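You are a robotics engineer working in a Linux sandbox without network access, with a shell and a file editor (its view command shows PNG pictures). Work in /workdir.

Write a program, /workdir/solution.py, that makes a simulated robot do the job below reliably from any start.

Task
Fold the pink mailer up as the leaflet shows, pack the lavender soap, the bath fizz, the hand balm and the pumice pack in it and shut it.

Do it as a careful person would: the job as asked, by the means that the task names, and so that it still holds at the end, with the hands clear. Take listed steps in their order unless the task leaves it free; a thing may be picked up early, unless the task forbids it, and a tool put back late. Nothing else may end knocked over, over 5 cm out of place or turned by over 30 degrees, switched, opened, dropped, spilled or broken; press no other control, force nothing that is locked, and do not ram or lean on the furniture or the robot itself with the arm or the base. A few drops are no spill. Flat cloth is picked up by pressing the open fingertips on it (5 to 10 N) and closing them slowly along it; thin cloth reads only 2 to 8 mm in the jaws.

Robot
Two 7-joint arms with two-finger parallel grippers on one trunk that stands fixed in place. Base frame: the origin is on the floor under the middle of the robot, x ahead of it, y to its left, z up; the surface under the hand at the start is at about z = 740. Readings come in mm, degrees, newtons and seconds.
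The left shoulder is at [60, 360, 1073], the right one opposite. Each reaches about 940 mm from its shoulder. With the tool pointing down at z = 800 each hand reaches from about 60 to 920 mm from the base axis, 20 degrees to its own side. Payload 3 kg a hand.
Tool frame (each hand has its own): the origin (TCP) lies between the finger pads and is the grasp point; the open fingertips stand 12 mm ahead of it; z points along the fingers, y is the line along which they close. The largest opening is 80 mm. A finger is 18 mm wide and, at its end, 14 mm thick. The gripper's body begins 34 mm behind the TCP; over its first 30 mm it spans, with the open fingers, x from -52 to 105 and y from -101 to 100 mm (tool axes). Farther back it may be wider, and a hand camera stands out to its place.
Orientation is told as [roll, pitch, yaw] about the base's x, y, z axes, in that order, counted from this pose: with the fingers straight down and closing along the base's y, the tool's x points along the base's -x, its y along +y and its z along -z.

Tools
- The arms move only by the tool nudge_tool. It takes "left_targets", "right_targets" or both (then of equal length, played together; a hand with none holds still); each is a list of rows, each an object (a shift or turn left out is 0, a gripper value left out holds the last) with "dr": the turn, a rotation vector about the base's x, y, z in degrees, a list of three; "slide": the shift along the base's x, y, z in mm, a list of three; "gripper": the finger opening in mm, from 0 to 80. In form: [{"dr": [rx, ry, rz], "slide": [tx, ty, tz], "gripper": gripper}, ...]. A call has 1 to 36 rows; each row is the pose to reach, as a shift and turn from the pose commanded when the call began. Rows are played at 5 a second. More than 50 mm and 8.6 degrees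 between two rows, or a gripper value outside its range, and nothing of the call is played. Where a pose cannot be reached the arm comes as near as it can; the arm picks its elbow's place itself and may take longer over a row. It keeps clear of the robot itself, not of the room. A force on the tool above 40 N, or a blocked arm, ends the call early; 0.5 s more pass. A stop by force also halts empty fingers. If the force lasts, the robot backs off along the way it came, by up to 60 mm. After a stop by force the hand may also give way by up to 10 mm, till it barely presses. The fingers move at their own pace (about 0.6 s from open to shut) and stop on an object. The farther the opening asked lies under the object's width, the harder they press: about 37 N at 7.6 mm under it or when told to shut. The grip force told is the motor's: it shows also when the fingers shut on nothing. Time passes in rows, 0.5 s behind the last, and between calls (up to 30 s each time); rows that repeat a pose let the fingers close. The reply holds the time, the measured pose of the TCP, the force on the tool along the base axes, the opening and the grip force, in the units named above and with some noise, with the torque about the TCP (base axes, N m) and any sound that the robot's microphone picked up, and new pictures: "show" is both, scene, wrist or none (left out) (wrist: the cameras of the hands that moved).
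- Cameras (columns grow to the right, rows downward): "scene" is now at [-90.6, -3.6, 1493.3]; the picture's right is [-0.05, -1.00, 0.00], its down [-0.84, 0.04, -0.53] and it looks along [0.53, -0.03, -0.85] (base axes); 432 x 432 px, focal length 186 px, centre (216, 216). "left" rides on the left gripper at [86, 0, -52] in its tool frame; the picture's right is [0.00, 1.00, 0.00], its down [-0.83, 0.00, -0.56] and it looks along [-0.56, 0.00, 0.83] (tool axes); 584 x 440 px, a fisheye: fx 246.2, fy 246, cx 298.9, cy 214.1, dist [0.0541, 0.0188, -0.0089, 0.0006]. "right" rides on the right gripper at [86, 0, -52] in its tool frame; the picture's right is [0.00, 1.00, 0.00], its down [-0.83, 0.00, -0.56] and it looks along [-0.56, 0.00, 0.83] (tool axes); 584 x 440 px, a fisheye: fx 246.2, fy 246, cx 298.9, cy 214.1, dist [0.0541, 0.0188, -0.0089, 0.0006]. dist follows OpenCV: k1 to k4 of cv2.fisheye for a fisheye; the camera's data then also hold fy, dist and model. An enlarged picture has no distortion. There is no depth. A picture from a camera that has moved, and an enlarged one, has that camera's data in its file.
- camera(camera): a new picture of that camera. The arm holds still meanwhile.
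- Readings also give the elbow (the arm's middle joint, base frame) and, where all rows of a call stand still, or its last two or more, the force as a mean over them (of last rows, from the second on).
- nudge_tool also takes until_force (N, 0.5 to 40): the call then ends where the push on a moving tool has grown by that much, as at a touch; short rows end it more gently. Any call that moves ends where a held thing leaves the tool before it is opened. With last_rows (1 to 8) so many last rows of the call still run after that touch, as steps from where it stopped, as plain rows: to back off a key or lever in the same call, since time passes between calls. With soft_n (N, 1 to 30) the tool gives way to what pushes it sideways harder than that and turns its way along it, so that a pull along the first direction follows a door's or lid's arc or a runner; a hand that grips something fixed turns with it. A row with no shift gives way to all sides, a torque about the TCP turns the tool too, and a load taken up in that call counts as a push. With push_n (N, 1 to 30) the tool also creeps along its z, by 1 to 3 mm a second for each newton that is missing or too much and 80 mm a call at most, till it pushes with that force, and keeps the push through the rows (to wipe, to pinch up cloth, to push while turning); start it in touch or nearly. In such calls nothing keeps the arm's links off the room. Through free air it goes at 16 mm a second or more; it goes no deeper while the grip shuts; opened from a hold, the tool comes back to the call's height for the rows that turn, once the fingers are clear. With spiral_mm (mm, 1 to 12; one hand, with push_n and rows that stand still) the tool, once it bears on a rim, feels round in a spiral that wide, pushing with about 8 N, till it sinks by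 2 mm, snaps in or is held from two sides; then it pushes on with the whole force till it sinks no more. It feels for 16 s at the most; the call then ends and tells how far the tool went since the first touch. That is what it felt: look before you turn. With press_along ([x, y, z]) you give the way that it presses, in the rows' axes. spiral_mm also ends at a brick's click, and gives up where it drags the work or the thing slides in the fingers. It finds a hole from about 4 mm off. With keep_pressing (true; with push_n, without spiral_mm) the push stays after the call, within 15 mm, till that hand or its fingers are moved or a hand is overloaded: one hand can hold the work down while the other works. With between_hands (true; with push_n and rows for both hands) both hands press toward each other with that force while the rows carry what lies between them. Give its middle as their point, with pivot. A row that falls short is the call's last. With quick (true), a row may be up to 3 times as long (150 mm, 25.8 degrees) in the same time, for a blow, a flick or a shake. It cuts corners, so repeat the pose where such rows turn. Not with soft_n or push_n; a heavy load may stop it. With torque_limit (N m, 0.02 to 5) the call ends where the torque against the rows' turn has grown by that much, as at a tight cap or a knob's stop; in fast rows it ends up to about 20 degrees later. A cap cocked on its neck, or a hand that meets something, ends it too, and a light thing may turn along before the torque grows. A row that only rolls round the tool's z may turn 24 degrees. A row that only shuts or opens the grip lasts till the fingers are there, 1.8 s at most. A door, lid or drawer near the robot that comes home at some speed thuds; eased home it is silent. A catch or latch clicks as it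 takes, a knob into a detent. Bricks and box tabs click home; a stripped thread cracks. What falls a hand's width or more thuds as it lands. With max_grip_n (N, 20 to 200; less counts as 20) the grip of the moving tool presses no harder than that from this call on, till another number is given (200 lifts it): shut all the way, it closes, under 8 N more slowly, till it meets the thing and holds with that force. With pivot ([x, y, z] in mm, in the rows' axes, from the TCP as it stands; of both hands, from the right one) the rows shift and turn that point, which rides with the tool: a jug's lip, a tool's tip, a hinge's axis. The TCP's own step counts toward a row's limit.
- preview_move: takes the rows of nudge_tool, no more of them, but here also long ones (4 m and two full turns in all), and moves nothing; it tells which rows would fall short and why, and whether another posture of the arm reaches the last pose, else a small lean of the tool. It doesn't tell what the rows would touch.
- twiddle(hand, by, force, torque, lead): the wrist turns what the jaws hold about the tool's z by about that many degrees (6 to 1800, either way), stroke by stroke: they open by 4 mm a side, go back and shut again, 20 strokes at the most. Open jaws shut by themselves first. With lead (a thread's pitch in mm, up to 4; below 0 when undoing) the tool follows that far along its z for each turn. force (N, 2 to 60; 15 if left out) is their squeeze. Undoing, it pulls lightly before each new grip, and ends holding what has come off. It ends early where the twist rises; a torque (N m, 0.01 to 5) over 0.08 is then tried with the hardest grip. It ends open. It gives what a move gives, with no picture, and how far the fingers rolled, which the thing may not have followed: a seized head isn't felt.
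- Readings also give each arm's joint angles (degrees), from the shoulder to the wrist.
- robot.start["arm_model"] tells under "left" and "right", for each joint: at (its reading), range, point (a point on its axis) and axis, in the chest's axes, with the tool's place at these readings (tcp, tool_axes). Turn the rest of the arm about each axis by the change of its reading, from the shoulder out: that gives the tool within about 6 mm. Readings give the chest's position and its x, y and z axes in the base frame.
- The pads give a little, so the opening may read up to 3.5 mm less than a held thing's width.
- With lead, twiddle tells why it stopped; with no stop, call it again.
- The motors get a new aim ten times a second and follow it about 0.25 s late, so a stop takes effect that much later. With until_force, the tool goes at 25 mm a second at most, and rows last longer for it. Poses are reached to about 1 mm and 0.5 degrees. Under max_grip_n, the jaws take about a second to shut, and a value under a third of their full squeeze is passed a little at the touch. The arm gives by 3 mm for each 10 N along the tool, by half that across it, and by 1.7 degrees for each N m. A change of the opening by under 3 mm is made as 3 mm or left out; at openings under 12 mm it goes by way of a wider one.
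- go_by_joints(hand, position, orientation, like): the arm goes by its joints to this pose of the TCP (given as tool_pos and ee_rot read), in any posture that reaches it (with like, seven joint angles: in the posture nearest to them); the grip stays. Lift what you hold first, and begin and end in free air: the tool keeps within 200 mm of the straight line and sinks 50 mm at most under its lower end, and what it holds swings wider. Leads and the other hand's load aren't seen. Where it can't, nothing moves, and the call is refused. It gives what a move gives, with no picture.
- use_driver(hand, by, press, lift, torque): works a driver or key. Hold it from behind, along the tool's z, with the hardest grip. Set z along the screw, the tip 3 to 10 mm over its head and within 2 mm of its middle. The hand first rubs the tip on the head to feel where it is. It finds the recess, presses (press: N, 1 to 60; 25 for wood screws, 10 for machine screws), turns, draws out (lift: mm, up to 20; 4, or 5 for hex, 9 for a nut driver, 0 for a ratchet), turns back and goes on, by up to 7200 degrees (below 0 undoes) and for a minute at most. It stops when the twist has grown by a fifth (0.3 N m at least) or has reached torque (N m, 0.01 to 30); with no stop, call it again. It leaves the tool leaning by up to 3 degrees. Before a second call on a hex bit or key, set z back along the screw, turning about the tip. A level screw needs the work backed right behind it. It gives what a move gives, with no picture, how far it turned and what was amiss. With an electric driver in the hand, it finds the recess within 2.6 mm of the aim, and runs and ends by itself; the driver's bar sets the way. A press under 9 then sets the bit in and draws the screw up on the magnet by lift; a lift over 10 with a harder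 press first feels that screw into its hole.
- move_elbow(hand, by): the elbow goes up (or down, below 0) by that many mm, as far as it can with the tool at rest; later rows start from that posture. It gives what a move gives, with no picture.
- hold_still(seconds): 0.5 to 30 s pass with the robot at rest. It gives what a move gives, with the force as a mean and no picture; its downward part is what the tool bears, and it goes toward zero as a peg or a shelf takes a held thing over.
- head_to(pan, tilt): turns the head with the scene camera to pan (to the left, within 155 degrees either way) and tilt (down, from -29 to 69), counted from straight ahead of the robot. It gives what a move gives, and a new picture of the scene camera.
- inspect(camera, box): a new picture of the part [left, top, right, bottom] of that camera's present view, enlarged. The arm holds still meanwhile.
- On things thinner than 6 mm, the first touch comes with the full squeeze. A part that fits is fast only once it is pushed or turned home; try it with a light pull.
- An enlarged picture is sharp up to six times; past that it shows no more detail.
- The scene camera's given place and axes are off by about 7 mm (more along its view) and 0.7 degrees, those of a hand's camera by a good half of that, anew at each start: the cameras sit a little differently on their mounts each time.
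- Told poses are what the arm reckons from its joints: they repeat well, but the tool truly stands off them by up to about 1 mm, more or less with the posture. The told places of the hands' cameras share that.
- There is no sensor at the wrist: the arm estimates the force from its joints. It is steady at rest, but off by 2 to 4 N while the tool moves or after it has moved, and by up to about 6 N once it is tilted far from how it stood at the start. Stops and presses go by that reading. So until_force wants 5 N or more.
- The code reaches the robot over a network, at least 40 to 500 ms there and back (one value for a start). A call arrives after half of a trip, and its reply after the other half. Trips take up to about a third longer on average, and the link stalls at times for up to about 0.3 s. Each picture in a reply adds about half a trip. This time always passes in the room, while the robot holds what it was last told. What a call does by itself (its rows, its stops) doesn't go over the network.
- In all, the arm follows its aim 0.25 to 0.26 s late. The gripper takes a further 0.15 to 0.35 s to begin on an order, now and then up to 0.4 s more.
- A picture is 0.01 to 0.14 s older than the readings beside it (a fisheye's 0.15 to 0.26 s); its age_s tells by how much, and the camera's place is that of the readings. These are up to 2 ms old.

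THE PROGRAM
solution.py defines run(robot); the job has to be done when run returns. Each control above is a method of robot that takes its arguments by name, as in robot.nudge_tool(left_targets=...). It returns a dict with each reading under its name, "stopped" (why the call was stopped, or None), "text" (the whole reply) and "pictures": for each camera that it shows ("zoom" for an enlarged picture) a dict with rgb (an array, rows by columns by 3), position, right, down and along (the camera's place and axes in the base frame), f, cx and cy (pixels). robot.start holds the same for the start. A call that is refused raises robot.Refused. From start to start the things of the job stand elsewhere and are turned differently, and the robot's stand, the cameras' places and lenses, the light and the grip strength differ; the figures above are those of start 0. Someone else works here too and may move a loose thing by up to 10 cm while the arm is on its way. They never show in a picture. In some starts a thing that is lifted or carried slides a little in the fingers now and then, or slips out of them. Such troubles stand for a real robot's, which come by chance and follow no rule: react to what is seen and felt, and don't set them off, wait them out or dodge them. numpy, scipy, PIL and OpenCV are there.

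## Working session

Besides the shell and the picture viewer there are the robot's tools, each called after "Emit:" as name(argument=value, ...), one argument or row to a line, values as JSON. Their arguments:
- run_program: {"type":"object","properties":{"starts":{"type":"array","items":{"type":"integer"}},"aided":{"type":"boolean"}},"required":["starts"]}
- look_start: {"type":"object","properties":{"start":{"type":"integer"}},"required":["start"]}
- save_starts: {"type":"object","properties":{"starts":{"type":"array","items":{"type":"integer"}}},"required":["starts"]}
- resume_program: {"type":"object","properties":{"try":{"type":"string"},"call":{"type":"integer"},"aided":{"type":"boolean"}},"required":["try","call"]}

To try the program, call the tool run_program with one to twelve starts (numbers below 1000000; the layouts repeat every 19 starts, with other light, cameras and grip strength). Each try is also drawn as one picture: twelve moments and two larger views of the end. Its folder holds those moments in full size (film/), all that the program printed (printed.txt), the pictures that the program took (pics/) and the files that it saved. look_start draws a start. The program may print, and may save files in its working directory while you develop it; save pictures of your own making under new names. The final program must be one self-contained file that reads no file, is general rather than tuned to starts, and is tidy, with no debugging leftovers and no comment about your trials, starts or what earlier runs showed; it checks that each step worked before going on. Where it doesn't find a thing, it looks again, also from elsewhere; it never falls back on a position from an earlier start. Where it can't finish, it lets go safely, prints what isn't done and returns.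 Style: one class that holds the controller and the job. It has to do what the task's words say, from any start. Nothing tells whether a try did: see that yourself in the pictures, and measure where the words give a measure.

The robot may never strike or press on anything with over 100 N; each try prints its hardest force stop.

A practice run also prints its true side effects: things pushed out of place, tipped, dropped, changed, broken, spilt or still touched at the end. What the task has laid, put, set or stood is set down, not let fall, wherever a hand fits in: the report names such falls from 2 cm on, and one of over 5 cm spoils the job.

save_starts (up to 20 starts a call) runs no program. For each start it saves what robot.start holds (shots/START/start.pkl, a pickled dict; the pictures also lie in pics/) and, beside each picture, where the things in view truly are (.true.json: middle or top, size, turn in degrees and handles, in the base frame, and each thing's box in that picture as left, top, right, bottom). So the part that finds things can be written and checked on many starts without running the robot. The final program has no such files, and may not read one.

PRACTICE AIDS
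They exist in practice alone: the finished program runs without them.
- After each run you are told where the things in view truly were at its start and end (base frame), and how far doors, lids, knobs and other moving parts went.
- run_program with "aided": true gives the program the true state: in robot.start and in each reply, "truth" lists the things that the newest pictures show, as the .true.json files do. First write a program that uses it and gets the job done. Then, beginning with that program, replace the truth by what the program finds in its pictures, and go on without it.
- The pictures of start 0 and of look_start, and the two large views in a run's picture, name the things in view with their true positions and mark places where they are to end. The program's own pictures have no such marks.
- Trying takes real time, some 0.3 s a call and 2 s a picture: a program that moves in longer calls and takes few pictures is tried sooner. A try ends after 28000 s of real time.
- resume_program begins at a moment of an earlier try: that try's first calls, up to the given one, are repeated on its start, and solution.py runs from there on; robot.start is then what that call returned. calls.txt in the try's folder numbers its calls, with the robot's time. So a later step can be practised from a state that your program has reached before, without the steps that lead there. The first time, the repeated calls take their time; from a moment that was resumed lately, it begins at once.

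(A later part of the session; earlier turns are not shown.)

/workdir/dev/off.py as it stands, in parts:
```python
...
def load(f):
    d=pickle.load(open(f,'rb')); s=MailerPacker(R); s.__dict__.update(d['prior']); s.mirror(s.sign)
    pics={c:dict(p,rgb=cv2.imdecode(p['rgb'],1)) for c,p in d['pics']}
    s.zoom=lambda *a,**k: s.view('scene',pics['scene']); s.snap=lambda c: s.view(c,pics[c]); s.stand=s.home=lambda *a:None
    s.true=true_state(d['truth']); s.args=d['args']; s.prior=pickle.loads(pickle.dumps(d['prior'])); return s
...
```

```bash
cd /workdir; for s in 47 52 54 55; do echo "--- $s"; grep -n -B6 -A3 "FAILED\|passed its limit" runs/078_start$s/log.txt | grep -v "spot\|packed" | cut -c1-330 | head -60; done
```

```text
--- 47
24- 27 t27 set_aside:807 L[-390 -111 90.0] F[-0 1 0] w56.8 box[-1 0 0 -0]  
25- 28 t30 pick:775 L[-228 -169 89.9] F[-2 -1 0] w63.8 box[-1 0 0 -0]  
27- 30 t31 pick:782 L[-228 -170 32.5] F[1 -0 2] w63.8 box[-1 0 0 -0]  
28- 31 t33 pick:783 L[-228 -170 7.5] F[-1 1 -1] w63.8 box[-1 0 0 -0]  
29- 32 t35 pick:784 L[-228 -170 7.5] F[-1 1 -1] w0.0 box[-1 0 0 -0]  
30:!! FAILED put the gifts aside RuntimeError('the lavender soap is not between the fingers')
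31- 33 t36 home:440 R[372 152 279.8] F[-0 0 0] w80.0 box[-1 0 0 -0]  
32- 34 t37 let_go:459 L[-228 -170 7.5] F[-1 1 -1] w16.0 box[-1 0 0 -0]  
33- 35 t39 let_go:460 L[-232 -169 62.1] F[1 -1 1] w16.0 box[-1 0 0 -0]  
--
94-106 t140 prise_base:943 L[-29 -33 111.4] F[2 -1 0] w0.0 box[1 25 43 0] ba=55 fr=8 ou+=3 
95-107 t143 prise_base:944 L[-28 -162 63.2] F[0 0 0] w0.0 box[1 4 18 0] ba=19 fr=4 ou+=3 ou-=3 
96-108 t147 get_under_front:966 L[34 -88 21.8] F[-1 1 1] w0.0 box[1 -0 19 0] ba=21 fr=4 ou-=3 ou+=3 
97-109 t151 get_under_front:968 L[34 -79 40.0] F[-1 2 1] w0.0 box[1 1 23 0] ba=26 fr=4 ou-=3 ou+=3 
98-110 t154 get_under_front:969 R[-11 2 59.4] F[1 1 2] w80.0 box[0 2 23 0] fr=4 ba=25 
99-111 t158 get_under_front:971 R[-9 2 6.8] F[-2 -3 20] w79.9 L[33 -89 25.7] F[1 -2 -3] w0.0 box[1 -0 1 1] fr=48 ba=15 
100:112 t160 pin_front:983 L[33 -72 43.2] F[-2 -2 -0] w0.0 q[-56 62 60] box[2 12 2 1] fr=61 ba=16 NOTE stopped in row 9 (right hand): the force on the tool passed its limit at 40 N (the readings are from after the stop); the commanded pose is now the measured one
101-    q [-56 62 60 138 -44 21 -53] [20 39 29 126 52 2 -102]
102:!! FAILED raise the front and back walls RuntimeError('stopped in row 9 (right hand): the force on the tool passed its limit at 40 N (the readings are from after the stop); the commanded pose is now the measured one')
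103-113 t162 let_go:459 L[33 -73 43.1] F[-0 -3 -0] w15.7 box[1 12 2 -0] fr=61 ba=17 
104-114 t163 let_go:460 L[39 -106 86.2] F[-1 1 -0] w16.0 box[1 12 0 -0] fr=33 ba=17 
105-115 t165 let_go:461 L[40 -131 239.9] F[-0 1 -1] w16.0 q[-85 59 94] box[1 12 1 -0] fr=33 ba=17 
--
117-131 t192 get_under_front:965 R[-10 70 7.6] F[-0 1 -0] w80.0 box[-0 1 17 0] ba=18 fr=33 TOUCH
118-132 t192 get_under_front:965 R[-10 70 6.8] F[-2 2 19] w80.0 box[-0 1 16 0] ba=18 fr=33 
119-133 t194 get_under_front:966 L[34 -88 21.9] F[-0 0 1] w0.0 box[-0 1 16 0] ba=18 fr=33 
120-134 t198 get_under_front:968 L[34 -80 40.4] F[-0 2 0] w0.0 box[-0 2 20 0] ba=22 fr=34 ou-=3 ou+=3 
121-135 t202 get_under_front:969 R[-10 3 59.6] F[-1 1 1] w80.0 box[-0 3 20 0] fr=34 ba=22 
122-136 t206 get_under_front:971 R[-10 3 6.7] F[-2 -0 20] w80.0 L[34 -90 26.8] F[-3 0 -1] w0.0 box[-0 -5 0 1] fr=52 ba=14 
123:137 t208 pin_front:983 L[34 -76 42.5] F[-0 1 0] w0.0 q[22 24 -1] box[-1 8 3 1] fr=59 ba=16 NOTE stopped in row 8 (right hand): the force on the tool passed its limit at 40 N (the readings are from after the stop); the commanded pose is now the measured one
124-    q [22 24 -1 134 75 39 -133] [20 37 28 127 57 4 -108]
125:!! FAILED raise the front and back walls RuntimeError('stopped in row 8 (right hand): the force on the tool passed its limit at 40 N (the readings are from after the stop); the commanded pose is now the measured one')
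126-138 t209 let_go:459 L[34 -77 42.6] F[2 -0 -1] w15.5 box[-1 7 2 1] fr=60 ba=16 
127-139 t211 let_go:460 L[39 -109 85.2] F[-1 1 2] w16.0 box[-1 7 0 1] ba=16 fr=35 
128-140 t212 let_go:461 L[40 -134 240.0] F[0 1 -2] w16.0 box[-0 7 1 1] ba=16 fr=35 
--
230-261 t435 lift_side:1135 R[206 -10 44.2] F[1 -1 0] w0.0 box[-6 0 37 -0] fr=88 ba=90 
231-262 t437 lift_side:1136 L[-71 -51 26.8] F[-0 -1 0] w2.9 R[189 -10 56.9] F[1 -1 1] w0.0 box[-2 1 1 0] in+=10 to+=11 fr=88 ou+=29 fe+=84 
232-263 t439 lift_side:1138 R[122 -10 92.2] F[3 1 3] w49.6 box[-2 0 1 -1] in+=11 to+=14 fr=88 
233-264 t441 lift_side:1139 R[80 -10 46.5] F[2 1 4] w50.0 box[-1 0 1 -1] to+=99 in+=12 fr=88 
234-265 t443 latch_side:1164 R[87 -11 22.1] F[-3 -1 3] w25.5 box[-1 -0 1 -1] in+=59 to+=99 fr=88 
235-266 t445 latch_side:1165 R[92 -10 20.4] F[-6 -1 10] w16.5 box[0 -0 0 -1] to+=78 fr=87 
236:267 t447 latch_side:1171 R[95 -9 17.0] F[1 -3 1] w9.3 box[-0 0 1 -1] in+=108 to+=72 fr=87 NOTE stopped in row 7 (right hand): the force on the tool passed its limit at 40 N (the readings are from after the stop); the commanded pose is now the measured one
237-    q [38 22 0 144 -9 11 -42] [-5 31 32 136 -46 22 66]
238-268 t448 latch_side:1171 L[-70 -51 26.8] F[-1 1 2] w2.9 box[-1 0 1 -1] in+=108 to+=72 fr=87 
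239-269 t450 latch_side:1171 R[94 -9 15.4] F[4 -6 25] w9.4 box[-1 0 1 -1] in+=97 to+=84 fr=88 NOTE heard: click
--
265-296 t486 pick:782 L[-469 44 31.4] F[1 -1 3] w59.6 box[-1 -2 0 -0]  
266-297 t488 pick:783 L[-470 44 7.0] F[-0 1 1] w59.6 box[-1 -2 0 -0]  
267-298 t490 pick:784 L[-470 44 6.7] F[-0 1 1] w39.0 box[-1 -2 0 -0]  
268-299 t490 pick:786 L[-470 43 34.0] F[-1 2 -0] w39.7 box[-1 -2 0 -0]  
269-300 t491 pack:839 L[-460 41 34.8] F[0 -0 2] w23.5 box[-1 -2 0 -0]  NOTE stopped in row 1 (left hand): the held thing left the tool; the commanded pose is now the measured one
270-    q [16 23 -23 142 30 18 -34] [5 -29 0 153 -0 55 5]
271:!! FAILED pack the bath fizz RuntimeError('stopped in row 1 (left hand): the held thing left the tool; the commanded pose is now the measured one')
272-301 t492 home:440 R[330 -41 279.8] F[-1 -2 1] w30.4 box[-1 -2 0 -0]  
273-302 t493 let_go:459 L[-461 41 34.4] F[2 1 2] w16.0 box[-1 -2 0 -0]  
274-303 t494 let_go:460 L[-461 41 89.7] F[-0 1 -0] w16.0 box[-1 -2 0 -0]  
--- 52
71- 79 t122 prise_base:943 R[-28 -34 110.8] F[-1 -3 2] w0.0 q[-58 43 76] box[-0 24 43 0] ba=54 fr=9 ou-=3 
72- 80 t124 prise_base:944 R[-28 -162 63.1] F[-1 1 -1] w0.0 box[-0 4 18 0] ba=20 fr=4 ou-=3 ou+=3 
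73- 81 t128 get_under_front:966 R[33 -88 22.8] F[-1 -1 0] w0.0 box[-0 -0 19 0] ba=21 fr=4 ou+=3 ou-=3 
74- 82 t132 get_under_front:968 R[34 -79 40.5] F[1 0 1] w0.0 box[-0 1 23 0] ba=25 fr=5 ou+=3 ou-=3 
75- 83 t136 get_under_front:969 L[-10 3 59.5] F[-1 2 -1] w80.0 box[-2 4 22 0] fr=4 ba=24 
76- 84 t140 get_under_front:971 L[-9 3 6.7] F[-5 1 18] w80.0 R[33 -90 25.6] F[-1 -3 -0] w0.0 box[-1 0 0 1] fr=47 ba=14 
77: 85 t142 pin_front:983 R[34 -81 38.2] F[1 -1 -1] w0.0 q[-47 48 56] box[-0 9 3 2] fr=50 ba=16 NOTE stopped in row 6 (left hand): the force on the tool passed its limit at 40 N (the readings are from after the stop); the commanded pose is now the measured one
78-    q [19 40 30 125 48 0 -96] [-47 48 56 140 -1 14 -91]
79:!! FAILED raise the front and back walls RuntimeError('stopped in row 6 (left hand): the force on the tool passed its limit at 40 N (the readings are from after the stop); the commanded pose is now the measured one')
80- 86 t143 let_go:459 R[35 -82 38.0] F[2 -3 -1] w15.4 box[-2 9 3 1] fr=49 ba=16 
81- 87 t145 let_go:460 R[37 -115 80.4] F[0 -1 2] w16.1 box[-2 9 0 1] ba=16 fr=26 
82- 88 t147 let_go:461 R[36 -139 240.2] F[-0 0 0] w16.1 q[-90 35 98] box[-1 8 0 1] ba=16 fr=26 
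--
94-104 t177 get_under_front:965 L[-10 71 7.3] F[-2 2 2] w80.0 box[-2 2 16 0] ba=16 fr=26 TOUCH
95-105 t178 get_under_front:965 L[-10 70 6.8] F[-4 3 19] w80.0 box[-2 1 15 0] ba=16 fr=26 
96-106 t180 get_under_front:966 R[34 -88 22.1] F[1 -2 -1] w0.0 box[-2 1 15 0] ba=16 fr=26 
97-107 t184 get_under_front:968 R[34 -80 40.9] F[0 -0 0] w0.0 box[-2 3 20 0] ba=22 fr=27 ou+=3 ou-=3 
98-108 t188 get_under_front:969 L[-11 2 59.8] F[-2 2 -1] w80.0 box[-2 3 20 0] fr=27 ba=22 
99-109 t192 get_under_front:971 L[-10 2 6.9] F[-4 2 17] w80.0 R[34 -89 26.2] F[-1 -2 -3] w0.0 box[-1 -4 0 0] fr=51 ba=14 
100:110 t194 pin_front:983 R[34 -79 40.6] F[1 -2 -2] w0.0 q[19 26 -0] box[-1 8 3 2] fr=53 ba=16 NOTE stopped in row 7 (left hand): the force on the tool passed its limit at 40 N (the readings are from after the stop); the commanded pose is now the measured one
101-    q [21 39 28 125 55 1 -101] [19 26 -0 132 71 40 -136]
102:!! FAILED raise the front and back walls RuntimeError('stopped in row 7 (left hand): the force on the tool passed its limit at 40 N (the readings are from after the stop); the commanded pose is now the measured one')
103-111 t196 let_go:459 R[35 -79 40.6] F[2 -1 -1] w15.4 box[-1 7 3 2] fr=55 ba=16 
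104-112 t197 let_go:460 R[38 -112 83.5] F[0 1 2] w16.1 box[-1 7 0 2] ba=16 fr=30 
105-113 t199 let_go:461 R[37 -137 240.2] F[1 1 1] w16.1 box[-1 7 0 2] ba=16 fr=30 
--
239-267 t500 pick:782 L[-475 127 32.5] F[-3 -2 2] w60.4 box[0 -3 0 0] li=-3 
240-268 t502 pick:783 L[-475 127 6.3] F[-0 -0 3] w60.4 box[0 -3 0 0] li=-3 
241-269 t504 pick:784 L[-475 127 6.4] F[-1 -0 3] w38.7 box[0 -3 0 0] li=-3 
242-270 t505 pick:786 L[-475 127 34.3] F[-2 -0 -2] w38.7 box[0 -3 0 0] li=-3 
243-271 t507 pack:839 L[-212 -25 35.0] F[-3 -1 -1] w0.0 box[0 -3 0 0] fr=89 ba=89 li=-3 NOTE stopped in row 9 (left hand): the held thing left the tool; the commanded pose is now the measured one
244-    q [44 18 -18 150 22 14 4] [9 -29 -4 153 -3 55 7]
245:!! FAILED pack the bath fizz RuntimeError('stopped in row 9 (left hand): the held thing left the tool; the commanded pose is now the measured one')
246-272 t508 home:440 R[329 -42 280.2] F[2 1 -2] w35.9 box[0 -3 0 0] fr=89 ba=89 li=-3 
247-273 t510 let_go:459 L[-212 -25 34.9] F[-1 -0 0] w16.1 box[0 -3 0 0] fr=89 ba=89 li=-3 
248-274 t511 let_go:460 L[-212 -25 89.6] F[0 1 0] w16.1 box[0 -3 0 0] li=-3 fr=89 ba=89 
--
269-== 13 pack the hand balm call 299 t=540
270-300 t543 pick:775 R[468 145 89.9] F[-0 0 -0] w49.9 box[1 -3 0 0] li=-3 
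272-302 t545 pick:782 R[466 137 31.9] F[1 0 0] w49.9 box[1 -3 0 0] li=-3 
273-303 t547 pick:783 R[467 137 7.4] F[-1 0 -0] w49.9 box[1 -3 0 0] li=-3 
274-304 t548 pick:784 R[467 137 7.3] F[-2 1 0] w0.0 box[1 -3 0 0] li=-3 
275:!! FAILED pack the hand balm RuntimeError('the hand balm is not between the fingers')
276-305 t550 let_go:459 R[467 137 7.3] F[-2 1 0] w16.1 box[1 -3 0 0] li=-3 
277-306 t552 let_go:460 R[467 136 61.5] F[-0 1 -1] w16.1 box[1 -3 0 0] li=-3 
278-307 t553 let_go:461 R[492 137 240.1] F[3 2 -0] w16.1 box[1 -3 0 0] li=-3 fr=89 
--
343-377 t683 tuck_in:1281 R[10 59 41.7] F[0 0 2] w80.0 box[1 -1 0 -0] ba=91 tu=115 li=47 wi-=98 fr=90 wi+=103 
344-378 t684 tuck_in:1281 L[-29 -17 96.6] F[-0 -2 6] w38.4 box[1 -1 0 -0] ba=91 tu=115 li=50 wi-=98 fr=90 wi+=103 
345-379 t686 tuck_in:1282 L[-30 -24 81.5] F[1 -1 4] w38.1 box[1 -0 0 -0] ba=91 tu=115 li=63 wi-=98 fr=90 
346-380 t688 tuck_in:1283 L[-30 -28 77.0] F[-2 0 3] w40.4 box[1 -0 0 -0] ba=91 tu=108 li=66 wi-=98 fr=90 
347-381 t690 tuck_in:1284 R[118 86 55.7] F[0 1 -2] w80.0 box[1 1 0 -0] tu=105 li=66 fr=90 wi-=98 NOTE stopped in row 6 (left hand): the held thing left the tool; the commanded pose is now the measured one
348-    q [91 30 -54 141 -58 -4 13] [-22 64 55 90 -30 85 -137]
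349:!! FAILED shut the lid RuntimeError('stopped in row 6 (left hand): the held thing left the tool; the commanded pose is now the measured one')
350-382 t690 let_go:459 R[119 86 55.7] F[-0 0 -2] w80.0 box[1 1 0 -0] tu=105 li=66 fr=90 wi-=98 
351-383 t692 let_go:460 R[119 120 98.9] F[0 -0 -1] w80.0 box[1 1 0 -0] tu=105 li=66 fr=90 wi-=98 ba=91 
352-384 t694 let_go:461 R[144 121 240.1] F[0 2 0] w80.0 box[1 2 0 -0] tu=105 li=67 fr=90 wi-=98 ba=91 
--- 54
27- 30 t30 pick:782 L[-230 -137 32.2] F[-2 1 1] w60.1 box[1 1 0 -0]  
28- 31 t31 pick:783 L[-230 -137 6.7] F[-1 0 1] w60.1 box[1 1 0 -0]  
29- 32 t33 pick:784 L[-230 -137 6.7] F[-2 0 1] w38.9 box[1 1 0 -0]  
30- 33 t34 pick:786 L[-230 -137 34.8] F[-1 -0 -0] w34.2 box[1 1 0 -0]  
31- 34 t34 set_aside:804 L[-230 -142 34.9] F[-0 -0 0] w29.4 box[1 1 0 -0]  NOTE stopped in row 1 (left hand): the held thing left the tool; the commanded pose is now the measured one
32-    q [19 37 1 111 -2 32 28] [-7 32 -4 105 -2 62 -9]
33:!! FAILED put the gifts aside RuntimeError('stopped in row 1 (left hand): the held thing left the tool; the commanded pose is now the measured one')
34- 35 t35 let_go:459 R[57 402 91.2] F[2 -0 0] w63.0 box[1 1 0 -0]  
35- 36 t37 let_go:460 R[39 410 142.8] F[1 -1 1] w63.0 box[1 1 0 -0]  
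36- 37 t38 let_go:461 R[50 433 240.3] F[1 -2 2] w63.0 box[1 1 0 -0]  
--
91-102 t126 prise_base:943 L[-28 -33 110.3] F[1 -3 1] w0.0 q[-62 54 74] box[1 26 43 -0] ba=55 fr=5 ou+=3 
92-103 t128 prise_base:944 L[-29 -162 63.8] F[-0 -0 -0] w0.0 box[1 6 18 0] ba=19 ou+=3 ou-=3 
93-104 t132 get_under_front:966 L[34 -88 21.8] F[-0 -1 2] w0.0 box[1 1 19 0] ba=21 ou+=3 ou-=3 
94-105 t136 get_under_front:968 L[34 -80 40.3] F[-1 -3 1] w0.0 box[1 2 23 0] ba=26 ou-=3 ou+=3 
95-106 t139 get_under_front:969 R[-10 2 60.4] F[2 1 -2] w80.0 box[-0 6 22 0] ba=24 
96-107 t143 get_under_front:971 R[-9 2 7.1] F[0 -4 18] w79.8 L[34 -90 26.0] F[0 -4 -1] w0.0 box[0 3 0 1] fr=44 ba=16 
97:108 t144 pin_front:983 L[34 -90 27.6] F[2 -4 -1] w0.0 q[-51 54 53] box[1 9 3 1] fr=36 ba=16 NOTE stopped in row 2 (right hand): the force on the tool passed its limit at 40 N (the readings are from after the stop); the commanded pose is now the measured one
98-    q [-51 54 53 143 -29 6 -72] [20 39 30 126 55 1 -102]
99:!! FAILED raise the front and back walls RuntimeError('stopped in row 2 (right hand): the force on the tool passed its limit at 40 N (the readings are from after the stop); the commanded pose is now the measured one')
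100-109 t145 let_go:459 L[34 -90 27.5] F[2 -2 -1] w16.0 box[-0 9 3 -0] fr=36 ba=16 
101-110 t146 let_go:460 L[33 -124 70.1] F[0 1 -0] w16.0 box[-0 8 0 -0] ba=17 fr=19 
102-111 t148 let_go:461 L[33 -149 240.3] F[0 -1 -0] w16.0 q[-93 51 98] box[-0 8 0 -0] ba=17 fr=19 
--- 55
45- 48 t58 pick:782 R[325 -245 32.2] F[1 2 1] w49.9 box[-0 -0 0 0]  
46- 49 t59 pick:783 R[325 -245 7.2] F[-0 -0 0] w49.9 box[-0 -0 0 0]  
47- 50 t61 pick:784 R[325 -245 7.3] F[-1 -0 0] w29.1 box[-0 -0 0 0]  
48- 51 t62 pick:786 R[324 -245 35.5] F[0 0 -0] w22.9 box[-0 -0 0 0]  
49- 52 t62 set_aside:804 R[331 -247 35.3] F[1 0 -0] w6.5 box[-0 -0 0 0]  NOTE stopped in row 1 (right hand): the held thing left the tool; the commanded pose is now the measured one
50-    q [2 24 -12 124 10 32 -18] [41 12 -28 161 34 14 -4]
51:!! FAILED put the gifts aside RuntimeError('stopped in row 1 (right hand): the held thing left the tool; the commanded pose is now the measured one')
52- 53 t64 let_go:459 R[331 -247 35.3] F[1 1 0] w22.1 box[-0 -0 0 0]  
53- 54 t65 let_go:460 R[333 -243 90.0] F[-0 -0 -1] w22.1 box[-0 -0 0 0]  
54- 55 t66 let_go:461 R[357 -252 240.5] F[1 0 -1] w22.1 box[0 -1 0 0]  
--
103-114 t154 get_under_front:966 R[34 -88 22.3] F[0 -1 -1] w0.0 box[1 -0 18 0] ba=20 fr=4 ou+=3 ou-=3 
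104-115 t158 get_under_front:968 R[34 -79 39.8] F[2 -0 -1] w0.0 box[1 1 23 0] ba=25 fr=5 ou+=3 ou-=3 
105-116 t161 get_under_front:969 L[-10 3 60.1] F[1 3 0] w80.1 box[0 3 22 0] fr=4 ba=24 
106-117 t165 get_under_front:971 L[-9 3 6.7] F[0 -1 15] w79.8 R[34 -89 25.7] F[1 -2 -5] w0.0 box[1 1 1 1] fr=46 ba=16 
107-118 t170 pin_front:983 R[34 -22 34.7] F[1 -1 4] w0.0 q[-42 58 57] box[2 5 0 2] fr=132 ba=15 
108-119 t172 crease:977 R[34 -20 26.7] F[2 -0 17] w0.0 box[2 5 0 2] fr=140 ba=15 fe+=-11 fe-=-11 
109:120 t174 crease:979 R[36 -18 25.6] F[3 0 7] w0.0 box[4 7 0 2] fr=141 ba=15 fe+=-15 fe-=-15 NOTE stopped in row 4 (right hand): the force on the tool passed its limit at 42 N (the readings are from after the stop); the commanded pose is now the measured one
110-    q [12 42 32 126 29 1 -85] [-41 60 56 130 -18 21 -66]
111-121 t175 crease:979 L[-7 7 6.3] F[3 5 15] w79.8 box[4 7 0 2] fr=141 ba=15 fe+=-16 fe-=-16 
112:122 t177 crease:979 R[38 -20 22.5] F[1 -1 7] w0.0 box[6 11 0 3] fr=139 ba=16 fe+=-10 fe-=-10 NOTE stopped in row 7 (right hand): the force on the tool passed its limit at 42 N (the readings are from after the stop); the commanded pose is now the measured one
113-    q [12 42 32 126 29 2 -85] [-41 60 55 130 -18 21 -66]
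114-123 t178 crease:979 L[-7 6 6.5] F[4 3 15] w79.8 box[6 11 0 3] fr=139 ba=16 fe+=-11 fe-=-11 
115-124 t180 crease:979 R[37 -22 17.3] F[7 2 32] w0.0 box[5 11 0 3] fr=143 ba=16 fe+=-19 fe-=-19 
```

```bash
cd /workdir; for d in runs/078_start*; do echo "--- $d"; grep -A3 "get_under_front:971" $d/log.txt | grep -v "^--\|FAILED" | cut -c1-200; done; python3 - <<'E'
import pickle,glob
p=glob.glob('/workdir/shots/*/start.pkl')[0]
s=pickle.load(open(p,'rb'))
print([ (j['at'],j['range']) for j in s['arm_model']['left']['joints']] if 'joints' in s['arm_model']['left'] else s['arm_model']['left'])
E
```

```text
--- runs/078_start38
157 t209 get_under_front:971 R[-9 2 8.1] F[-0 -4 17] w80.0 L[34 -89 26.0] F[1 -3 -2] w0.0 box[1 1 2 0] fr=43 ba=18 
158 t214 pin_front:983 L[33 -22 35.5] F[-0 -4 8] w0.0 q[-35 59 54] box[2 5 0 1] fr=133 ba=15 
159 t216 crease:977 L[36 -22 29.6] F[0 -2 6] w0.0 box[2 8 0 2] fr=134 ba=16 TOUCH
160 t218 crease:979 L[35 -21 23.6] F[-1 -1 21] w0.0 box[2 8 0 2] fr=140 ba=16 fe-=-9 fe+=-9 
--- runs/078_start39
 84 t151 get_under_front:971 R[-9 2 6.7] F[0 -2 18] w79.9 L[34 -89 25.7] F[-1 -2 -3] w0.0 box[2 2 1 1] fr=45 ba=16 
 85 t156 pin_front:983 L[34 -22 34.4] F[1 -2 5] w0.0 q[-44 60 57] box[2 5 0 1] fr=133 ba=15 
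 86 t158 crease:977 L[34 -22 26.3] F[-1 1 16] w0.0 box[2 5 0 1] fr=140 ba=15 fe-=-9 fe+=-9 
 87 t160 crease:979 L[34 -19 21.9] F[-2 2 37] w0.0 box[2 5 0 1] fr=147 ba=15 fe-=-27 fe+=-27 
--- runs/078_start41
 85 t131 get_under_front:971 L[-9 2 7.8] F[-0 -4 22] w79.9 R[33 -90 25.8] F[4 -2 -5] w0.0 box[1 2 1 1] fr=45 ba=15 
 86 t135 pin_front:983 R[34 -22 34.8] F[4 -2 5] w0.0 q[-49 69 61] box[2 6 0 1] fr=132 ba=15 
 87 t137 crease:977 R[34 -21 26.3] F[3 1 14] w0.0 box[2 6 0 1] fr=140 ba=15 fe+=-9 fe-=-9 
 88 t139 crease:979 R[34 -19 22.0] F[1 7 34] w0.0 box[2 6 0 1] fr=147 ba=15 fe+=-26 fe-=-26 
--- runs/078_start42
 94 t168 get_under_front:971 R[-9 2 7.2] F[-2 -5 20] w80.0 L[34 -89 25.4] F[1 -1 -3] w0.0 box[-0 1 1 1] fr=46 ba=16 
 95 t173 pin_front:983 L[34 -22 34.5] F[2 -1 4] w0.0 q[-46 62 58] box[1 5 0 1] fr=132 ba=15 
 96 t176 crease:977 L[35 -22 29.0] F[4 -1 5] w0.0 box[1 6 0 1] fr=136 ba=16 fe-=-3 fe+=-3 TOUCH
 97 t177 crease:979 L[34 -20 22.8] F[1 2 23] w0.0 box[1 6 0 1] fr=142 ba=16 fe-=-14 fe+=-14 
--- runs/078_start43
 93 t158 get_under_front:971 L[-9 1 8.3] F[-2 -3 17] w80.0 R[34 -89 25.5] F[-0 -1 -3] w0.0 box[1 -2 2 0] fr=45 ba=18 
 94 t163 pin_front:983 R[34 -24 34.5] F[-0 -6 4] w0.0 q[-43 63 58] box[1 2 0 0] fr=136 ba=14 
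 95 t165 crease:977 R[34 -22 33.8] F[2 -1 2] w0.0 box[2 4 0 1] fr=136 ba=16 fe+=-5 fe-=-5 TOUCH
 96 t166 crease:979 R[34 -20 27.7] F[-3 1 23] w0.0 box[1 4 0 1] fr=141 ba=15 fe+=-8 fe-=-8 
--- runs/078_start45
113 t197 get_under_front:971 R[-9 2 7.4] F[0 -5 19] w80.1 L[34 -89 25.7] F[-0 -3 -3] w0.0 box[-0 1 1 0] fr=46 ba=16 
114 t202 pin_front:983 L[34 -22 35.2] F[-2 -3 7] w0.0 q[30 32 -10] box[0 4 0 1] fr=133 ba=15 
115 t204 crease:977 L[34 -20 27.6] F[-2 -0 18] w0.0 box[0 4 0 1] fr=141 ba=15 fe-=-11 fe+=-11 
116 t206 crease:979 L[35 -18 22.6] F[-9 2 38] w0.0 box[0 4 0 1] fr=148 ba=15 fe-=-29 fe+=-29 
--- runs/078_start47
111 t158 get_under_front:971 R[-9 2 6.8] F[-2 -3 20] w79.9 L[33 -89 25.7] F[1 -2 -3] w0.0 box[1 -0 1 1] fr=48 ba=15 
112 t160 pin_front:983 L[33 -72 43.2] F[-2 -2 -0] w0.0 q[-56 62 60] box[2 12 2 1] fr=61 ba=16 NOTE stopped in row 9 (right hand): the force on the tool passed its limit at 40 N (the readings are from 
    q [-56 62 60 138 -44 21 -53] [20 39 29 126 52 2 -102]
136 t206 get_under_front:971 R[-10 3 6.7] F[-2 -0 20] w80.0 L[34 -90 26.8] F[-3 0 -1] w0.0 box[-0 -5 0 1] fr=52 ba=14 
137 t208 pin_front:983 L[34 -76 42.5] F[-0 1 0] w0.0 q[22 24 -1] box[-1 8 3 1] fr=59 ba=16 NOTE stopped in row 8 (right hand): the force on the tool passed its limit at 40 N (the readings are from aft
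    q [22 24 -1 134 75 39 -133] [20 37 28 127 57 4 -108]
160 t251 get_under_front:971 R[-9 3 6.7] F[1 -2 18] w80.0 L[34 -89 26.6] F[-1 1 1] w0.0 box[-0 -3 0 0] fr=51 ba=14 
161 t255 pin_front:983 L[33 -25 33.6] F[-2 -4 4] w0.0 q[14 30 11] box[-0 -0 0 1] fr=137 ba=14 fe-=-4 fe+=-4 
162 t257 crease:977 L[34 -22 32.7] F[-2 -1 7] w0.0 box[1 2 0 1] fr=139 ba=14 fe-=-9 fe+=-9 TOUCH
163 t259 crease:979 L[34 -20 26.8] F[-2 4 24] w0.0 box[1 2 0 1] fr=145 ba=15 fe-=-22 fe+=-22 
--- runs/078_start50
102 t140 get_under_front:971 R[-9 3 7.2] F[-0 -4 17] w79.9 L[33 -90 26.0] F[-2 -2 -2] w0.0 box[1 2 1 1] fr=46 ba=15 
103 t145 pin_front:983 L[33 -23 34.5] F[-1 -1 6] w0.0 q[-32 46 51] box[1 4 0 1] fr=133 ba=15 
104 t147 crease:977 L[34 -22 30.4] F[-1 -0 5] w0.0 box[2 5 0 1] fr=136 ba=15 fe-=-4 fe+=-4 TOUCH
105 t148 crease:979 L[34 -22 24.8] F[-3 3 25] w0.0 box[2 6 0 1] fr=141 ba=15 fe-=-10 fe+=-10 
--- runs/078_start51
 84 t126 get_under_front:971 R[-9 2 8.4] F[-1 -2 18] w79.9 L[34 -89 25.7] F[3 -1 -3] w0.0 box[2 1 2 1] fr=42 ba=18 
 85 t131 pin_front:983 L[34 -21 35.4] F[1 -1 6] w0.0 q[-12 44 32] box[3 6 0 1] fr=133 ba=15 
 86 t133 crease:977 L[34 -20 26.9] F[-0 2 18] w0.0 box[3 6 0 1] fr=140 ba=15 fe-=-10 fe+=-10 
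 87 t134 crease:979 L[34 -18 22.9] F[-3 5 37] w0.0 box[3 6 0 1] fr=147 ba=15 fe-=-27 fe+=-27 
--- runs/078_start52
 84 t140 get_under_front:971 L[-9 3 6.7] F[-5 1 18] w80.0 R[33 -90 25.6] F[-1 -3 -0] w0.0 box[-1 0 0 1] fr=47 ba=14 
 85 t142 pin_front:983 R[34 -81 38.2] F[1 -1 -1] w0.0 q[-47 48 56] box[-0 9 3 2] fr=50 ba=16 NOTE stopped in row 6 (left hand): the force on the tool passed its limit at 40 N (the readings are from af
    q [19 40 30 125 48 0 -96] [-47 48 56 140 -1 14 -91]
109 t192 get_under_front:971 L[-10 2 6.9] F[-4 2 17] w80.0 R[34 -89 26.2] F[-1 -2 -3] w0.0 box[-1 -4 0 0] fr=51 ba=14 
110 t194 pin_front:983 R[34 -79 40.6] F[1 -2 -2] w0.0 q[19 26 -0] box[-1 8 3 2] fr=53 ba=16 NOTE stopped in row 7 (left hand): the force on the tool passed its limit at 40 N (the readings are from aft
    q [21 39 28 125 55 1 -101] [19 26 -0 132 71 40 -136]
133 t243 get_under_front:971 L[-9 2 6.7] F[-3 0 18] w80.0 R[33 -90 26.6] F[0 -2 -1] w0.0 box[-1 -3 0 1] fr=50 ba=14 
134 t248 pin_front:983 R[34 -24 34.6] F[-0 -6 4] w0.0 q[11 32 13] box[-1 0 0 1] fr=135 ba=15 
135 t249 crease:977 R[34 -22 33.0] F[-2 -2 5] w0.0 box[-1 1 0 1] fr=138 ba=16 fe+=-7 fe-=-7 TOUCH
136 t251 crease:979 R[35 -20 27.7] F[-2 3 20] w0.0 box[-1 1 0 1] fr=143 ba=15 fe+=-18 fe-=-18 
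--- runs/078_start54
107 t143 get_under_front:971 R[-9 2 7.1] F[0 -4 18] w79.8 L[34 -90 26.0] F[0 -4 -1] w0.0 box[0 3 0 1] fr=44 ba=16 
108 t144 pin_front:983 L[34 -90 27.6] F[2 -4 -1] w0.0 q[-51 54 53] box[1 9 3 1] fr=36 ba=16 NOTE stopped in row 2 (right hand): the force on the tool passed its limit at 40 N (the readings are from af
    q [-51 54 53 143 -29 6 -72] [20 39 30 126 55 1 -102]
132 t187 get_under_front:971 R[-10 3 6.8] F[-3 -2 18] w79.8 L[34 -90 25.5] F[1 -3 -3] w0.0 box[-1 -0 0 0] fr=48 ba=15 
133 t192 pin_front:983 L[33 -22 34.7] F[-1 -2 6] w0.0 q[26 29 -2] box[-0 3 0 0] fr=135 ba=15 
134 t194 crease:977 L[35 -21 31.1] F[3 -2 6] w0.0 box[0 4 0 1] fr=137 ba=15 fe-=-7 fe+=-7 TOUCH
135 t196 crease:979 L[35 -19 26.0] F[0 2 24] w0.0 box[0 4 0 1] fr=143 ba=15 fe-=-17 fe+=-17 
--- runs/078_start55
117 t165 get_under_front:971 L[-9 3 6.7] F[0 -1 15] w79.8 R[34 -89 25.7] F[1 -2 -5] w0.0 box[1 1 1 1] fr=46 ba=16 
118 t170 pin_front:983 R[34 -22 34.7] F[1 -1 4] w0.0 q[-42 58 57] box[2 5 0 2] fr=132 ba=15 
119 t172 crease:977 R[34 -20 26.7] F[2 -0 17] w0.0 box[2 5 0 2] fr=140 ba=15 fe+=-11 fe-=-11 
120 t174 crease:979 R[36 -18 25.6] F[3 0 7] w0.0 box[4 7 0 2] fr=141 ba=15 fe+=-15 fe-=-15 NOTE stopped in row 4 (right hand): the force on the tool passed its limit at 42 N (the readings are from aft
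{'at': [5.77, -14.77, 8.18, 137.8, 2.52, 56.75, 12.38], 'range': [[-164.0, 164.0], [-99.0, 99.0], [-164.0, 164.0], [6.0, 174.0], [-164.0, 164.0], [-33.0, 179.0], [-209.0, 119.0]], 'point': [[60.0, 360.0, 0.0], [60.0, 360.0, 0.0], [-20.2, 368.1, 305.6], [57.2, 348.5, 326.4], [414.6, 266.7, 185.4], [414.6, 266.7, 185.4], [500.8, 247.9, 78.6]], 'axis': [[0.0, 0.0, -1.0], [0.1006, 0.9949, 0.0], [0.2537, -0.0256, -0.9669], [0.2364, 0.971, 0.0363], [-0.818, 0.1788, 0.5467], [0.2132, 0.977, -0.0005], [-0.0018, 0.0009, 1.0]], 'slides': [False, False, False, False, False, False, False], 'tcp': [500.9, 247.8, -21.4], 'tool_axes': [[-1.0, -0.0013, -0.0018], [-0.0013, 1.0, -0.0009], [0.0018, -0.0009, -1.0]]}
```

```bash
cd /workdir; grep -n "== 7" -A75 runs/078_start38/log.txt | cut -c1-220 | grep -v "let_go\|home:"; grep -n "crease\|f0[0-9] raise_walls" runs/078_start38/log.txt | cut -c1-200
```

```text
176:== 7 fold up the first side call 200 t=302
177-201 t304 free_front:1032 R[-73 -52 23.9] F[-2 -2 0] w35.9 box[-0 -0 0 -0] fr=85 be-=87 
178-202 t305 free_front:1034 R[-66 -53 112.8] F[-1 -1 -1] w35.9 box[-0 -0 0 -0] fr=85 be-=87 fe-=84 
179-# f14 steady_lid:1111 ok=1 seen 0.71 n409 cpu0.3 at[490 6 270] err[0.2 0.4 -0.1] fr=84/85(0.8) ba=73/?(0.6) li=-9/?(0.2) fe-=84/84(0.4) be-=87/87(0.5)
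180-206 t309 take_lid:1104 R[-69 103 131.8] F[-1 -1 2] w55.9 box[-1 -0 0 -0] li=-10 be-=87 fe-=84 
181-207 t311 take_lid:1105 R[-69 103 131.8] F[-1 -1 2] w2.9 box[-1 -0 1 -0] li=-10 be-=87 fe-=84 
182-208 t313 steady_lid:1114 R[-69 56 142.2] F[1 -2 8] w2.9 q[-53 64 71] box[-1 -1 1 -1] li=-6 be-=87 fe-=84 
183-# f15 steady_lid:1117 ok=1 seen 0.83 n365 cpu0.3 at[490 6 270] err[0.1 0.3 -0.1] fr=84/?(0.9) ba=91/?(0.6) li=-4/-6(0.1) fe-=84/84(0.7) be-=88/87(0.6)
184-212 t317 lift_side:1134 R[-109 56 159.3] F[2 -1 2] w2.9 q[-66 79 74] L[250 -10 43.4] F[4 -0 3] w0.0 box[-7 -1 39 -0] li=-5 ba=90 ou+=3 
185-213 t318 lift_side:1135 L[207 -10 43.7] F[4 -1 2] w0.0 box[-8 -2 39 -0] li=-5 ba=90 fe-=84 be-=87 
186-214 t320 lift_side:1136 R[-69 57 142.3] F[-4 -1 10] w2.9 q[-54 64 71] L[190 -10 57.3] F[6 -0 2] w0.0 box[-1 -3 1 -0] in-=8 to-=9 li=-4 ou-=31 fe-=84 be-=87 
187-215 t322 lift_side:1138 L[123 -10 92.8] F[3 1 2] w49.1 box[-1 -3 1 -0] in-=11 to-=14 li=-4 
188-216 t324 lift_side:1139 L[81 -11 46.7] F[1 1 3] w49.5 box[-2 -3 0 -1] to-=94 in-=19 li=-5 fr=84 
189-217 t325 first_side:1196 R[-69 44 142.2] F[-0 1 6] w2.9 box[-1 -2 0 -0] to-=94 in-=18 fr=85 
190-218 t326 latch_side:1164 L[88 -11 22.8] F[-3 1 4] w26.9 box[-1 -2 0 -1] in-=61 to-=97 fr=85 
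191-219 t329 latch_side:1165 L[96 -10 19.6] F[-3 -1 8] w9.2 box[1 -2 0 -0] in-=110 to-=70 fr=85 
192-220 t331 latch_side:1171 L[96 -9 17.9] F[3 -5 30] w9.2 box[1 -2 0 -0] in-=110 to-=70 fr=85 
193-221 t334 latch_side:1172 L[95 -10 18.2] F[-3 1 1] w16.6 box[1 -2 1 -0] in-=103 to-=71 fr=85 
194-222 t335 latch_side:1173 L[95 -9 16.6] F[1 -3 21] w16.6 box[1 -2 0 -0] in-=103 to-=72 fr=85 
195-223 t337 latch_side:1177 L[96 -10 17.5] F[-1 1 -0] w9.2 box[1 -2 1 -0] in-=111 to-=69 fr=85 
196-224 t339 latch_side:1171 L[95 -10 16.9] F[7 -9 33] w9.2 box[1 -2 0 -0] in-=111 to-=69 fr=85 
197-225 t342 latch_side:1172 L[95 -10 17.0] F[-0 0 1] w16.4 box[0 -2 1 -0] in-=105 to-=70 fr=85 
198-226 t343 latch_side:1173 L[95 -10 16.7] F[2 -3 21] w16.4 box[0 -2 0 -0] in-=104 to-=71 fr=85 
199-227 t346 latch_side:1177 L[95 -10 17.8] F[1 1 0] w9.2 box[1 -2 1 -1] in-=111 to-=69 fr=85 
200-228 t347 latch_side:1170 L[95 -10 18.0] F[-1 1 -1] w9.6 box[1 -2 1 -0] in-=110 to-=70 fr=85 
201-229 t350 latch_side:1171 L[95 -10 16.5] F[4 -7 26] w10.0 box[1 -2 0 -0] in-=108 to-=71 fr=85 
202-230 t352 latch_side:1172 L[95 -10 16.9] F[0 0 0] w15.9 box[0 -2 1 -0] in-=109 to-=70 fr=85 
203-231 t353 latch_side:1173 L[95 -9 16.7] F[5 -4 21] w15.9 box[-0 -2 0 -0] in-=108 to-=70 fr=85 
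204-232 t355 latch_side:1177 L[95 -10 17.6] F[-0 1 -0] w9.2 box[-0 -2 1 -1] in-=111 to-=69 fr=85 
205-233 t358 latch_side:1171 L[95 -10 16.8] F[6 -7 29] w9.2 box[-0 -2 0 -0] in-=111 to-=70 fr=85 
206-234 t360 latch_side:1172 L[95 -10 16.9] F[-1 0 0] w16.4 box[-0 -2 0 -0] in-=105 to-=70 fr=85 
207-235 t361 latch_side:1173 L[94 -10 16.6] F[2 -6 21] w16.2 box[-0 -2 0 -0] in-=104 to-=71 fr=85 
208-236 t363 latch_side:1177 L[95 -10 17.6] F[-0 1 -2] w9.2 box[-0 -2 1 -1] in-=111 to-=69 fr=85 
209-237 t365 latch_side:1170 L[95 -10 17.9] F[-1 1 -0] w11.3 box[0 -2 1 -1] in-=108 to-=70 fr=85 
210-238 t367 latch_side:1171 L[95 -10 16.7] F[2 -7 27] w11.4 box[0 -2 0 -0] in-=107 to-=70 fr=85 
211-239 t370 latch_side:1172 L[94 -10 16.9] F[-0 1 0] w16.2 box[-0 -2 1 -0] in-=107 to-=70 fr=85 
212-240 t371 latch_side:1173 L[94 -9 16.6] F[3 -4 20] w16.2 box[-0 -2 0 -0] in-=106 to-=71 fr=85 
213-241 t373 latch_side:1177 L[95 -10 17.8] F[-1 1 -1] w9.2 box[-0 -2 1 -0] in-=111 to-=69 fr=85 
214-242 t375 latch_side:1171 L[95 -10 16.9] F[6 -8 32] w9.2 box[-0 -2 0 -0] in-=111 to-=70 fr=85 
215-243 t377 latch_side:1172 L[95 -10 17.1] F[-1 1 1] w16.4 box[-0 -2 0 -0] in-=105 to-=70 fr=85 
216-244 t379 latch_side:1173 L[94 -9 16.6] F[2 -2 18] w16.2 box[-0 -2 0 -0] in-=104 to-=71 fr=85 
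217-245 t381 latch_side:1177 L[95 -10 17.8] F[-1 1 -1] w9.2 box[-0 -2 1 -0] in-=111 to-=69 fr=85 
218-246 t383 latch_side:1178 L[100 -25 110.3] F[-0 2 0] w30.2 box[-0 -3 1 -1] in-=65 to-=52 fe-=85 ou-=51 
219-247 t383 free_lid:1120 R[-69 51 142.6] F[-1 -3 0] w2.9 q[-54 63 71] box[-0 -3 1 -1] in-=65 to-=52 fe-=84 ou-=51 be-=87 
220-248 t385 free_lid:1121 R[-69 51 142.8] F[-1 -3 0] w56.2 q[-54 63 71] box[-0 -3 0 -1] in-=65 to-=52 li=-3 fe-=84 ou-=51 be-=87 
221-249 t386 free_lid:1123 R[-124 51 185.0] F[2 -1 0] w56.2 q[-67 62 78] box[-1 -4 0 0] in-=65 to-=52 fe-=84 ou-=51 be-=87 li=-3 fr=85 
222-  elbow right [-31 16 47 133 65 45 -129] None ['right hand out of reach, approached as far as the arm can: row 1']
223-251 t390 free_lid:1125 R[-187 -53 192.6] F[1 0 0] w56.2 box[-1 -4 0 0] in-=65 to-=52 fe-=84 ou-=51 be-=87 li=-3 fr=85 ba=81 
225-  tidied right [5 -29 -0 153 -0 55 5] 
226-# f16 check_side:1186 ok=1 seen 0.88 n568 cpu1.4 at[487 6 270] err[1.8 0.7 0.1] li=-2/?(0.5)
227-!! FAILED fold up the first side RuntimeError('the side has sprung open')
230-# f17 insist:1316 ok=1 seen 0.89 n568 cpu0.3 at[487 5 270] err[1.8 0.5 0.1] fr=83/?(0.9) ba=81/?(0.4) li=-2/?(0.4) ou-=51/51(0.8) to-=45/52(0.9) in-=71/65(0.6)
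231-262 t404 take_lid:1104 R[-72 77 142.0] F[-1 0 1] w56.2 box[-1 -2 0 0] li=-3 ba=81 fr=85 
232-263 t406 take_lid:1105 R[-72 77 142.4] F[-1 0 1] w2.9 box[-1 -1 0 0] ba=81 fr=85 
233-264 t408 steady_lid:1114 R[-72 59 144.7] F[-1 -2 8] w2.9 box[-1 2 1 0] li=-4 ba=91 fr=85 
234-# f18 steady_lid:1117 ok=1 seen 0.78 n427 cpu0.4 at[492 5 270] err[1.8 0.0 -0.1] fr=83/85(0.9) ba=91/91(0.0) li=-4/-4(0.1) ou-=50/?(0.4) to-=49/?(0.4) in-=67/?(0.6)
235-268 t411 raise_side:1152 L[124 -10 59.2] F[1 -0 2] w80.0 box[-0 -2 1 -0] to-=52 in-=65 ou-=51 fe-=84 be-=87 li=-5 
236-269 t414 raise_side:1153 L[80 -10 46.6] F[1 2 -0] w49.4 box[-1 -2 1 -0] in-=66 to-=54 ou-=85 li=-5 fr=84 
237-270 t415 first_side:1196 R[-72 46 144.7] F[-0 -0 6] w2.9 box[-0 -0 0 -1] in-=66 to-=54 ou-=84 fr=84 
238-271 t416 latch_side:1164 L[88 -10 22.2] F[-1 1 2] w26.7 box[-1 1 1 -1] in-=87 to-=72 fr=84 
239-272 t420 latch_side:1165 L[95 -10 17.5] F[0 2 -2] w9.2 box[-0 1 1 -1] in-=111 to-=69 fr=84 
240-273 t422 latch_side:1171 L[95 -10 17.0] F[5 -6 25] w9.2 box[-0 1 0 -0] in-=111 to-=69 fr=84 
241-274 t424 latch_side:1172 L[95 -10 17.1] F[-1 2 -0] w16.5 box[0 1 1 -0] in-=105 to-=70 fr=84 
242-275 t425 latch_side:1173 L[95 -10 16.9] F[2 -3 17] w16.2 box[0 1 0 -0] in-=104 to-=71 fr=84 
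243-276 t428 latch_side:1177 L[96 -10 17.9] F[-0 2 0] w9.2 box[1 0 1 -1] in-=112 to-=68 fr=84 
244-277 t430 latch_side:1171 L[95 -10 17.0] F[7 -9 31] w9.2 box[0 1 0 -0] in-=111 to-=69 fr=84 
245-278 t432 latch_side:1172 L[95 -10 17.1] F[-0 1 1] w16.4 box[0 1 0 -0] in-=105 to-=70 fr=84 
246-279 t433 latch_side:1173 L[94 -10 16.5] F[2 -5 20] w16.2 box[0 1 0 -0] in-=103 to-=72 fr=84 
247-280 t435 latch_side:1177 L[95 -10 17.7] F[0 1 0] w9.2 box[0 1 1 -0] in-=112 to-=68 fr=84 
248-281 t437 latch_side:1170 L[95 -10 17.6] F[0 1 -0] w9.5 box[0 1 1 -0] in-=111 to-=69 fr=84 
249-282 t440 latch_side:1171 L[95 -9 16.6] F[6 -5 25] w10.0 box[0 1 0 -0] in-=108 to-=71 fr=84 
250-283 t442 latch_side:1172 L[95 -8 17.1] F[-0 1 1] w15.9 box[0 2 0 -0] in-=109 to-=70 fr=84 
251-284 t443 latch_side:1173 L[95 -8 16.9] F[5 -4 20] w15.9 box[0 2 0 -0] in-=108 to-=70 fr=84 
141:159 t216 crease:977 L[36 -22 29.6] F[0 -2 6] w0.0 box[2 8 0 2] fr=134 ba=16 TOUCH
142:160 t218 crease:979 L[35 -21 23.6] F[-1 -1 21] w0.0 box[2 8 0 2] fr=140 ba=16 fe-=-9 fe+=-9 
149:167 t236 crease:977 R[35 26 35.9] F[-2 5 6] w0.0 box[4 4 0 2] fr=139 ba=135 li=-14 fe-=-8 TOUCH
150:168 t238 crease:979 R[35 24 32.9] F[-1 2 23] w0.0 box[4 4 0 2] fr=139 ba=139 li=-21 fe-=-7 be-=-5 be+=-5 
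433:== 15 crease the wings and the tuck call 483 t=754
```

```bash
cd /workdir; cat exp.sh; ls runs/078_start54 runs/078_start54/film; sed -n 104,112p runs/078_start54/calls.txt | cut -c1-400; cat dev/e1.py | head -40; sed -n 84,98p runs/078_start54/log.txt | cut -c1-200
```

```text
# sh exp.sh RUNDIR sKK expfile : solution = sources + dev tail + experiment with the state of that step
cat src/a_head.py src/b_move.py src/c_see.py src/d_job.py src/z_dev.py > solution.py
echo "STATE0='$(base64 -w0 runs/$1/$2.pkl)'" >> solution.py
cat >> solution.py <<'EOP'
def setup(robot):
    p=Proxy(robot); s=Dev(p); st=pickle.loads(base64.b64decode(STATE0)); s.__dict__.update({k:st[k] for k in STATE if k in st}); s.mirror(s.sign)
    p.truth={x['name'].replace('pink mailer ',''):x for x in robot.start.get('truth',[])}
    return s
EOP
cat $3 >> solution.py
runs/078_start54:
calls.txt
f01_take_stock.pkl
f02_take_stock.pkl
f03_insist.pkl
f04_clear_table.pkl
f05_lay_out.pkl
f06_lay_out.pkl
f07_get_under_front.pkl
f08_insist.pkl
f09_get_under_front.pkl
f10_raise_walls.pkl
f11_turn_round.pkl
f12_check_ear.pkl
f13_check_ear.pkl
f14_steady_lid.pkl
f15_steady_lid.pkl
f16_check_side.pkl
f17_steady_front.pkl
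f18_check_ear.pkl
f19_check_ear.pkl
f20_check_side.pkl
f21_pack.pkl
f22_pack.pkl
f23_pack.pkl
f24_pack.pkl
f25_fold_flaps.pkl
f26_shut.pkl
film
film.png
log.txt
pics
printed.txt
s00.pkl
s01.pkl
s02.pkl
s03.pkl
s04.pkl
s05.pkl
s06.pkl
s07.pkl
s08.pkl
s09.pkl
s10.pkl
s11.pkl
s12.pkl
s13.pkl
s14.pkl
s15.pkl
s16.pkl
solution.py

runs/078_start54/film:
00_0s.png
01_19s.png
02_46s.png
03_69s.png
04_101s.png
05_132s.png
06_187s.png
07_234s.png
08_289s.png
09_362s.png
10_474s.png
11_561s.png
104 132.0 s nudge_tool
105 135.8 s nudge_tool
106 138.9 s nudge_tool
107 142.9 s nudge_tool
108 143.8 s nudge_tool
109 145.0 s nudge_tool
110 146.4 s nudge_tool
111 147.7 s nudge_tool
112 149.3 s nudge_tool
def run(robot):
    s=setup(robot); s.place=np.array([478,-67,-2.]); s.slip(6)
    def show(tag):
        r=s.reply; tp,tf=true_state(s.robot.truth); both(tag,'t%.1f'%r['time'],*['%s tip%s F%s'%(h[0],np.round(moved(s.local(s.pose(h)),(0,0,12)),1),np.round(r[h+'_wrist_force'],1)) for h in SIDE],np.round(tp,1),s.robot.truth['pink mailer']['centre'][2],tf.get('front'),tf.get('back'),ints(r['left_joint angles']))
    for h,p in ((s.holder,s.pressing(5,-1)),(s.worker,s.behind_front(45,44))): s.aim[h]=on_table(*s.place)@s.mirrored(p)
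    s.slip(-2)
    try:
        for seq in ((45,55,65,75,85,95,105,115),(125,135,139)):
            s.move(s.worker, *map(s.behind_front,seq), step=12, retries=0); show(seq[-1])
    except RuntimeError as e: both(e); show('stop')
 95 t109 prise_base:939 L[-28 -132 7.8] F[1 0 1] w0.0 box[-0 2 1 -0]  
 96 t111 prise_base:940 L[-28 -132 0.2] F[0 -2 2] w0.0 box[-0 2 1 -0]  TOUCH
 97 t112 prise_base:940 L[-28 -132 1.6] F[1 -0 1] w0.0 box[-0 2 1 -0]  
 98 t114 prise_base:941 R[-10 70 7.4] F[1 1 3] w80.0 box[-0 2 1 -0]  TOUCH
 99 t115 prise_base:941 R[-10 70 7.0] F[-2 0 21] w79.8 box[-0 2 1 -0]  
100 t117 prise_base:942 L[-29 -121 0.4] F[-1 -7 4] w0.0 box[-0 2 1 -0]  
101 t125 prise_base:943 L[-28 -40 107.4] F[1 -5 0] w0.0 q[-64 54 74] box[0 24 41 -0] ba=52 fr=6 ou+=3 
102 t126 prise_base:943 L[-28 -33 110.3] F[1 -3 1] w0.0 q[-62 54 74] box[1 26 43 -0] ba=55 fr=5 ou+=3 
103 t128 prise_base:944 L[-29 -162 63.8] F[-0 -0 -0] w0.0 box[1 6 18 0] ba=19 ou+=3 ou-=3 
104 t132 get_under_front:966 L[34 -88 21.8] F[-0 -1 2] w0.0 box[1 1 19 0] ba=21 ou+=3 ou-=3 
105 t136 get_under_front:968 L[34 -80 40.3] F[-1 -3 1] w0.0 box[1 2 23 0] ba=26 ou-=3 ou+=3 
106 t139 get_under_front:969 R[-10 2 60.4] F[2 1 -2] w80.0 box[-0 6 22 0] ba=24 
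107 t143 get_under_front:971 R[-9 2 7.1] F[0 -4 18] w79.8 L[34 -90 26.0] F[0 -4 -1] w0.0 box[0 3 0 1] fr=44 ba=16 
108 t144 pin_front:983 L[34 -90 27.6] F[2 -4 -1] w0.0 q[-51 54 53] box[1 9 3 1] fr=36 ba=16 NOTE stopped in row 2 (right hand): the force on the tool passed its limit at 40 N (the readings are from af
    q [-51 54 53 143 -29 6 -72] [20 39 30 126 55 1 -102]
```

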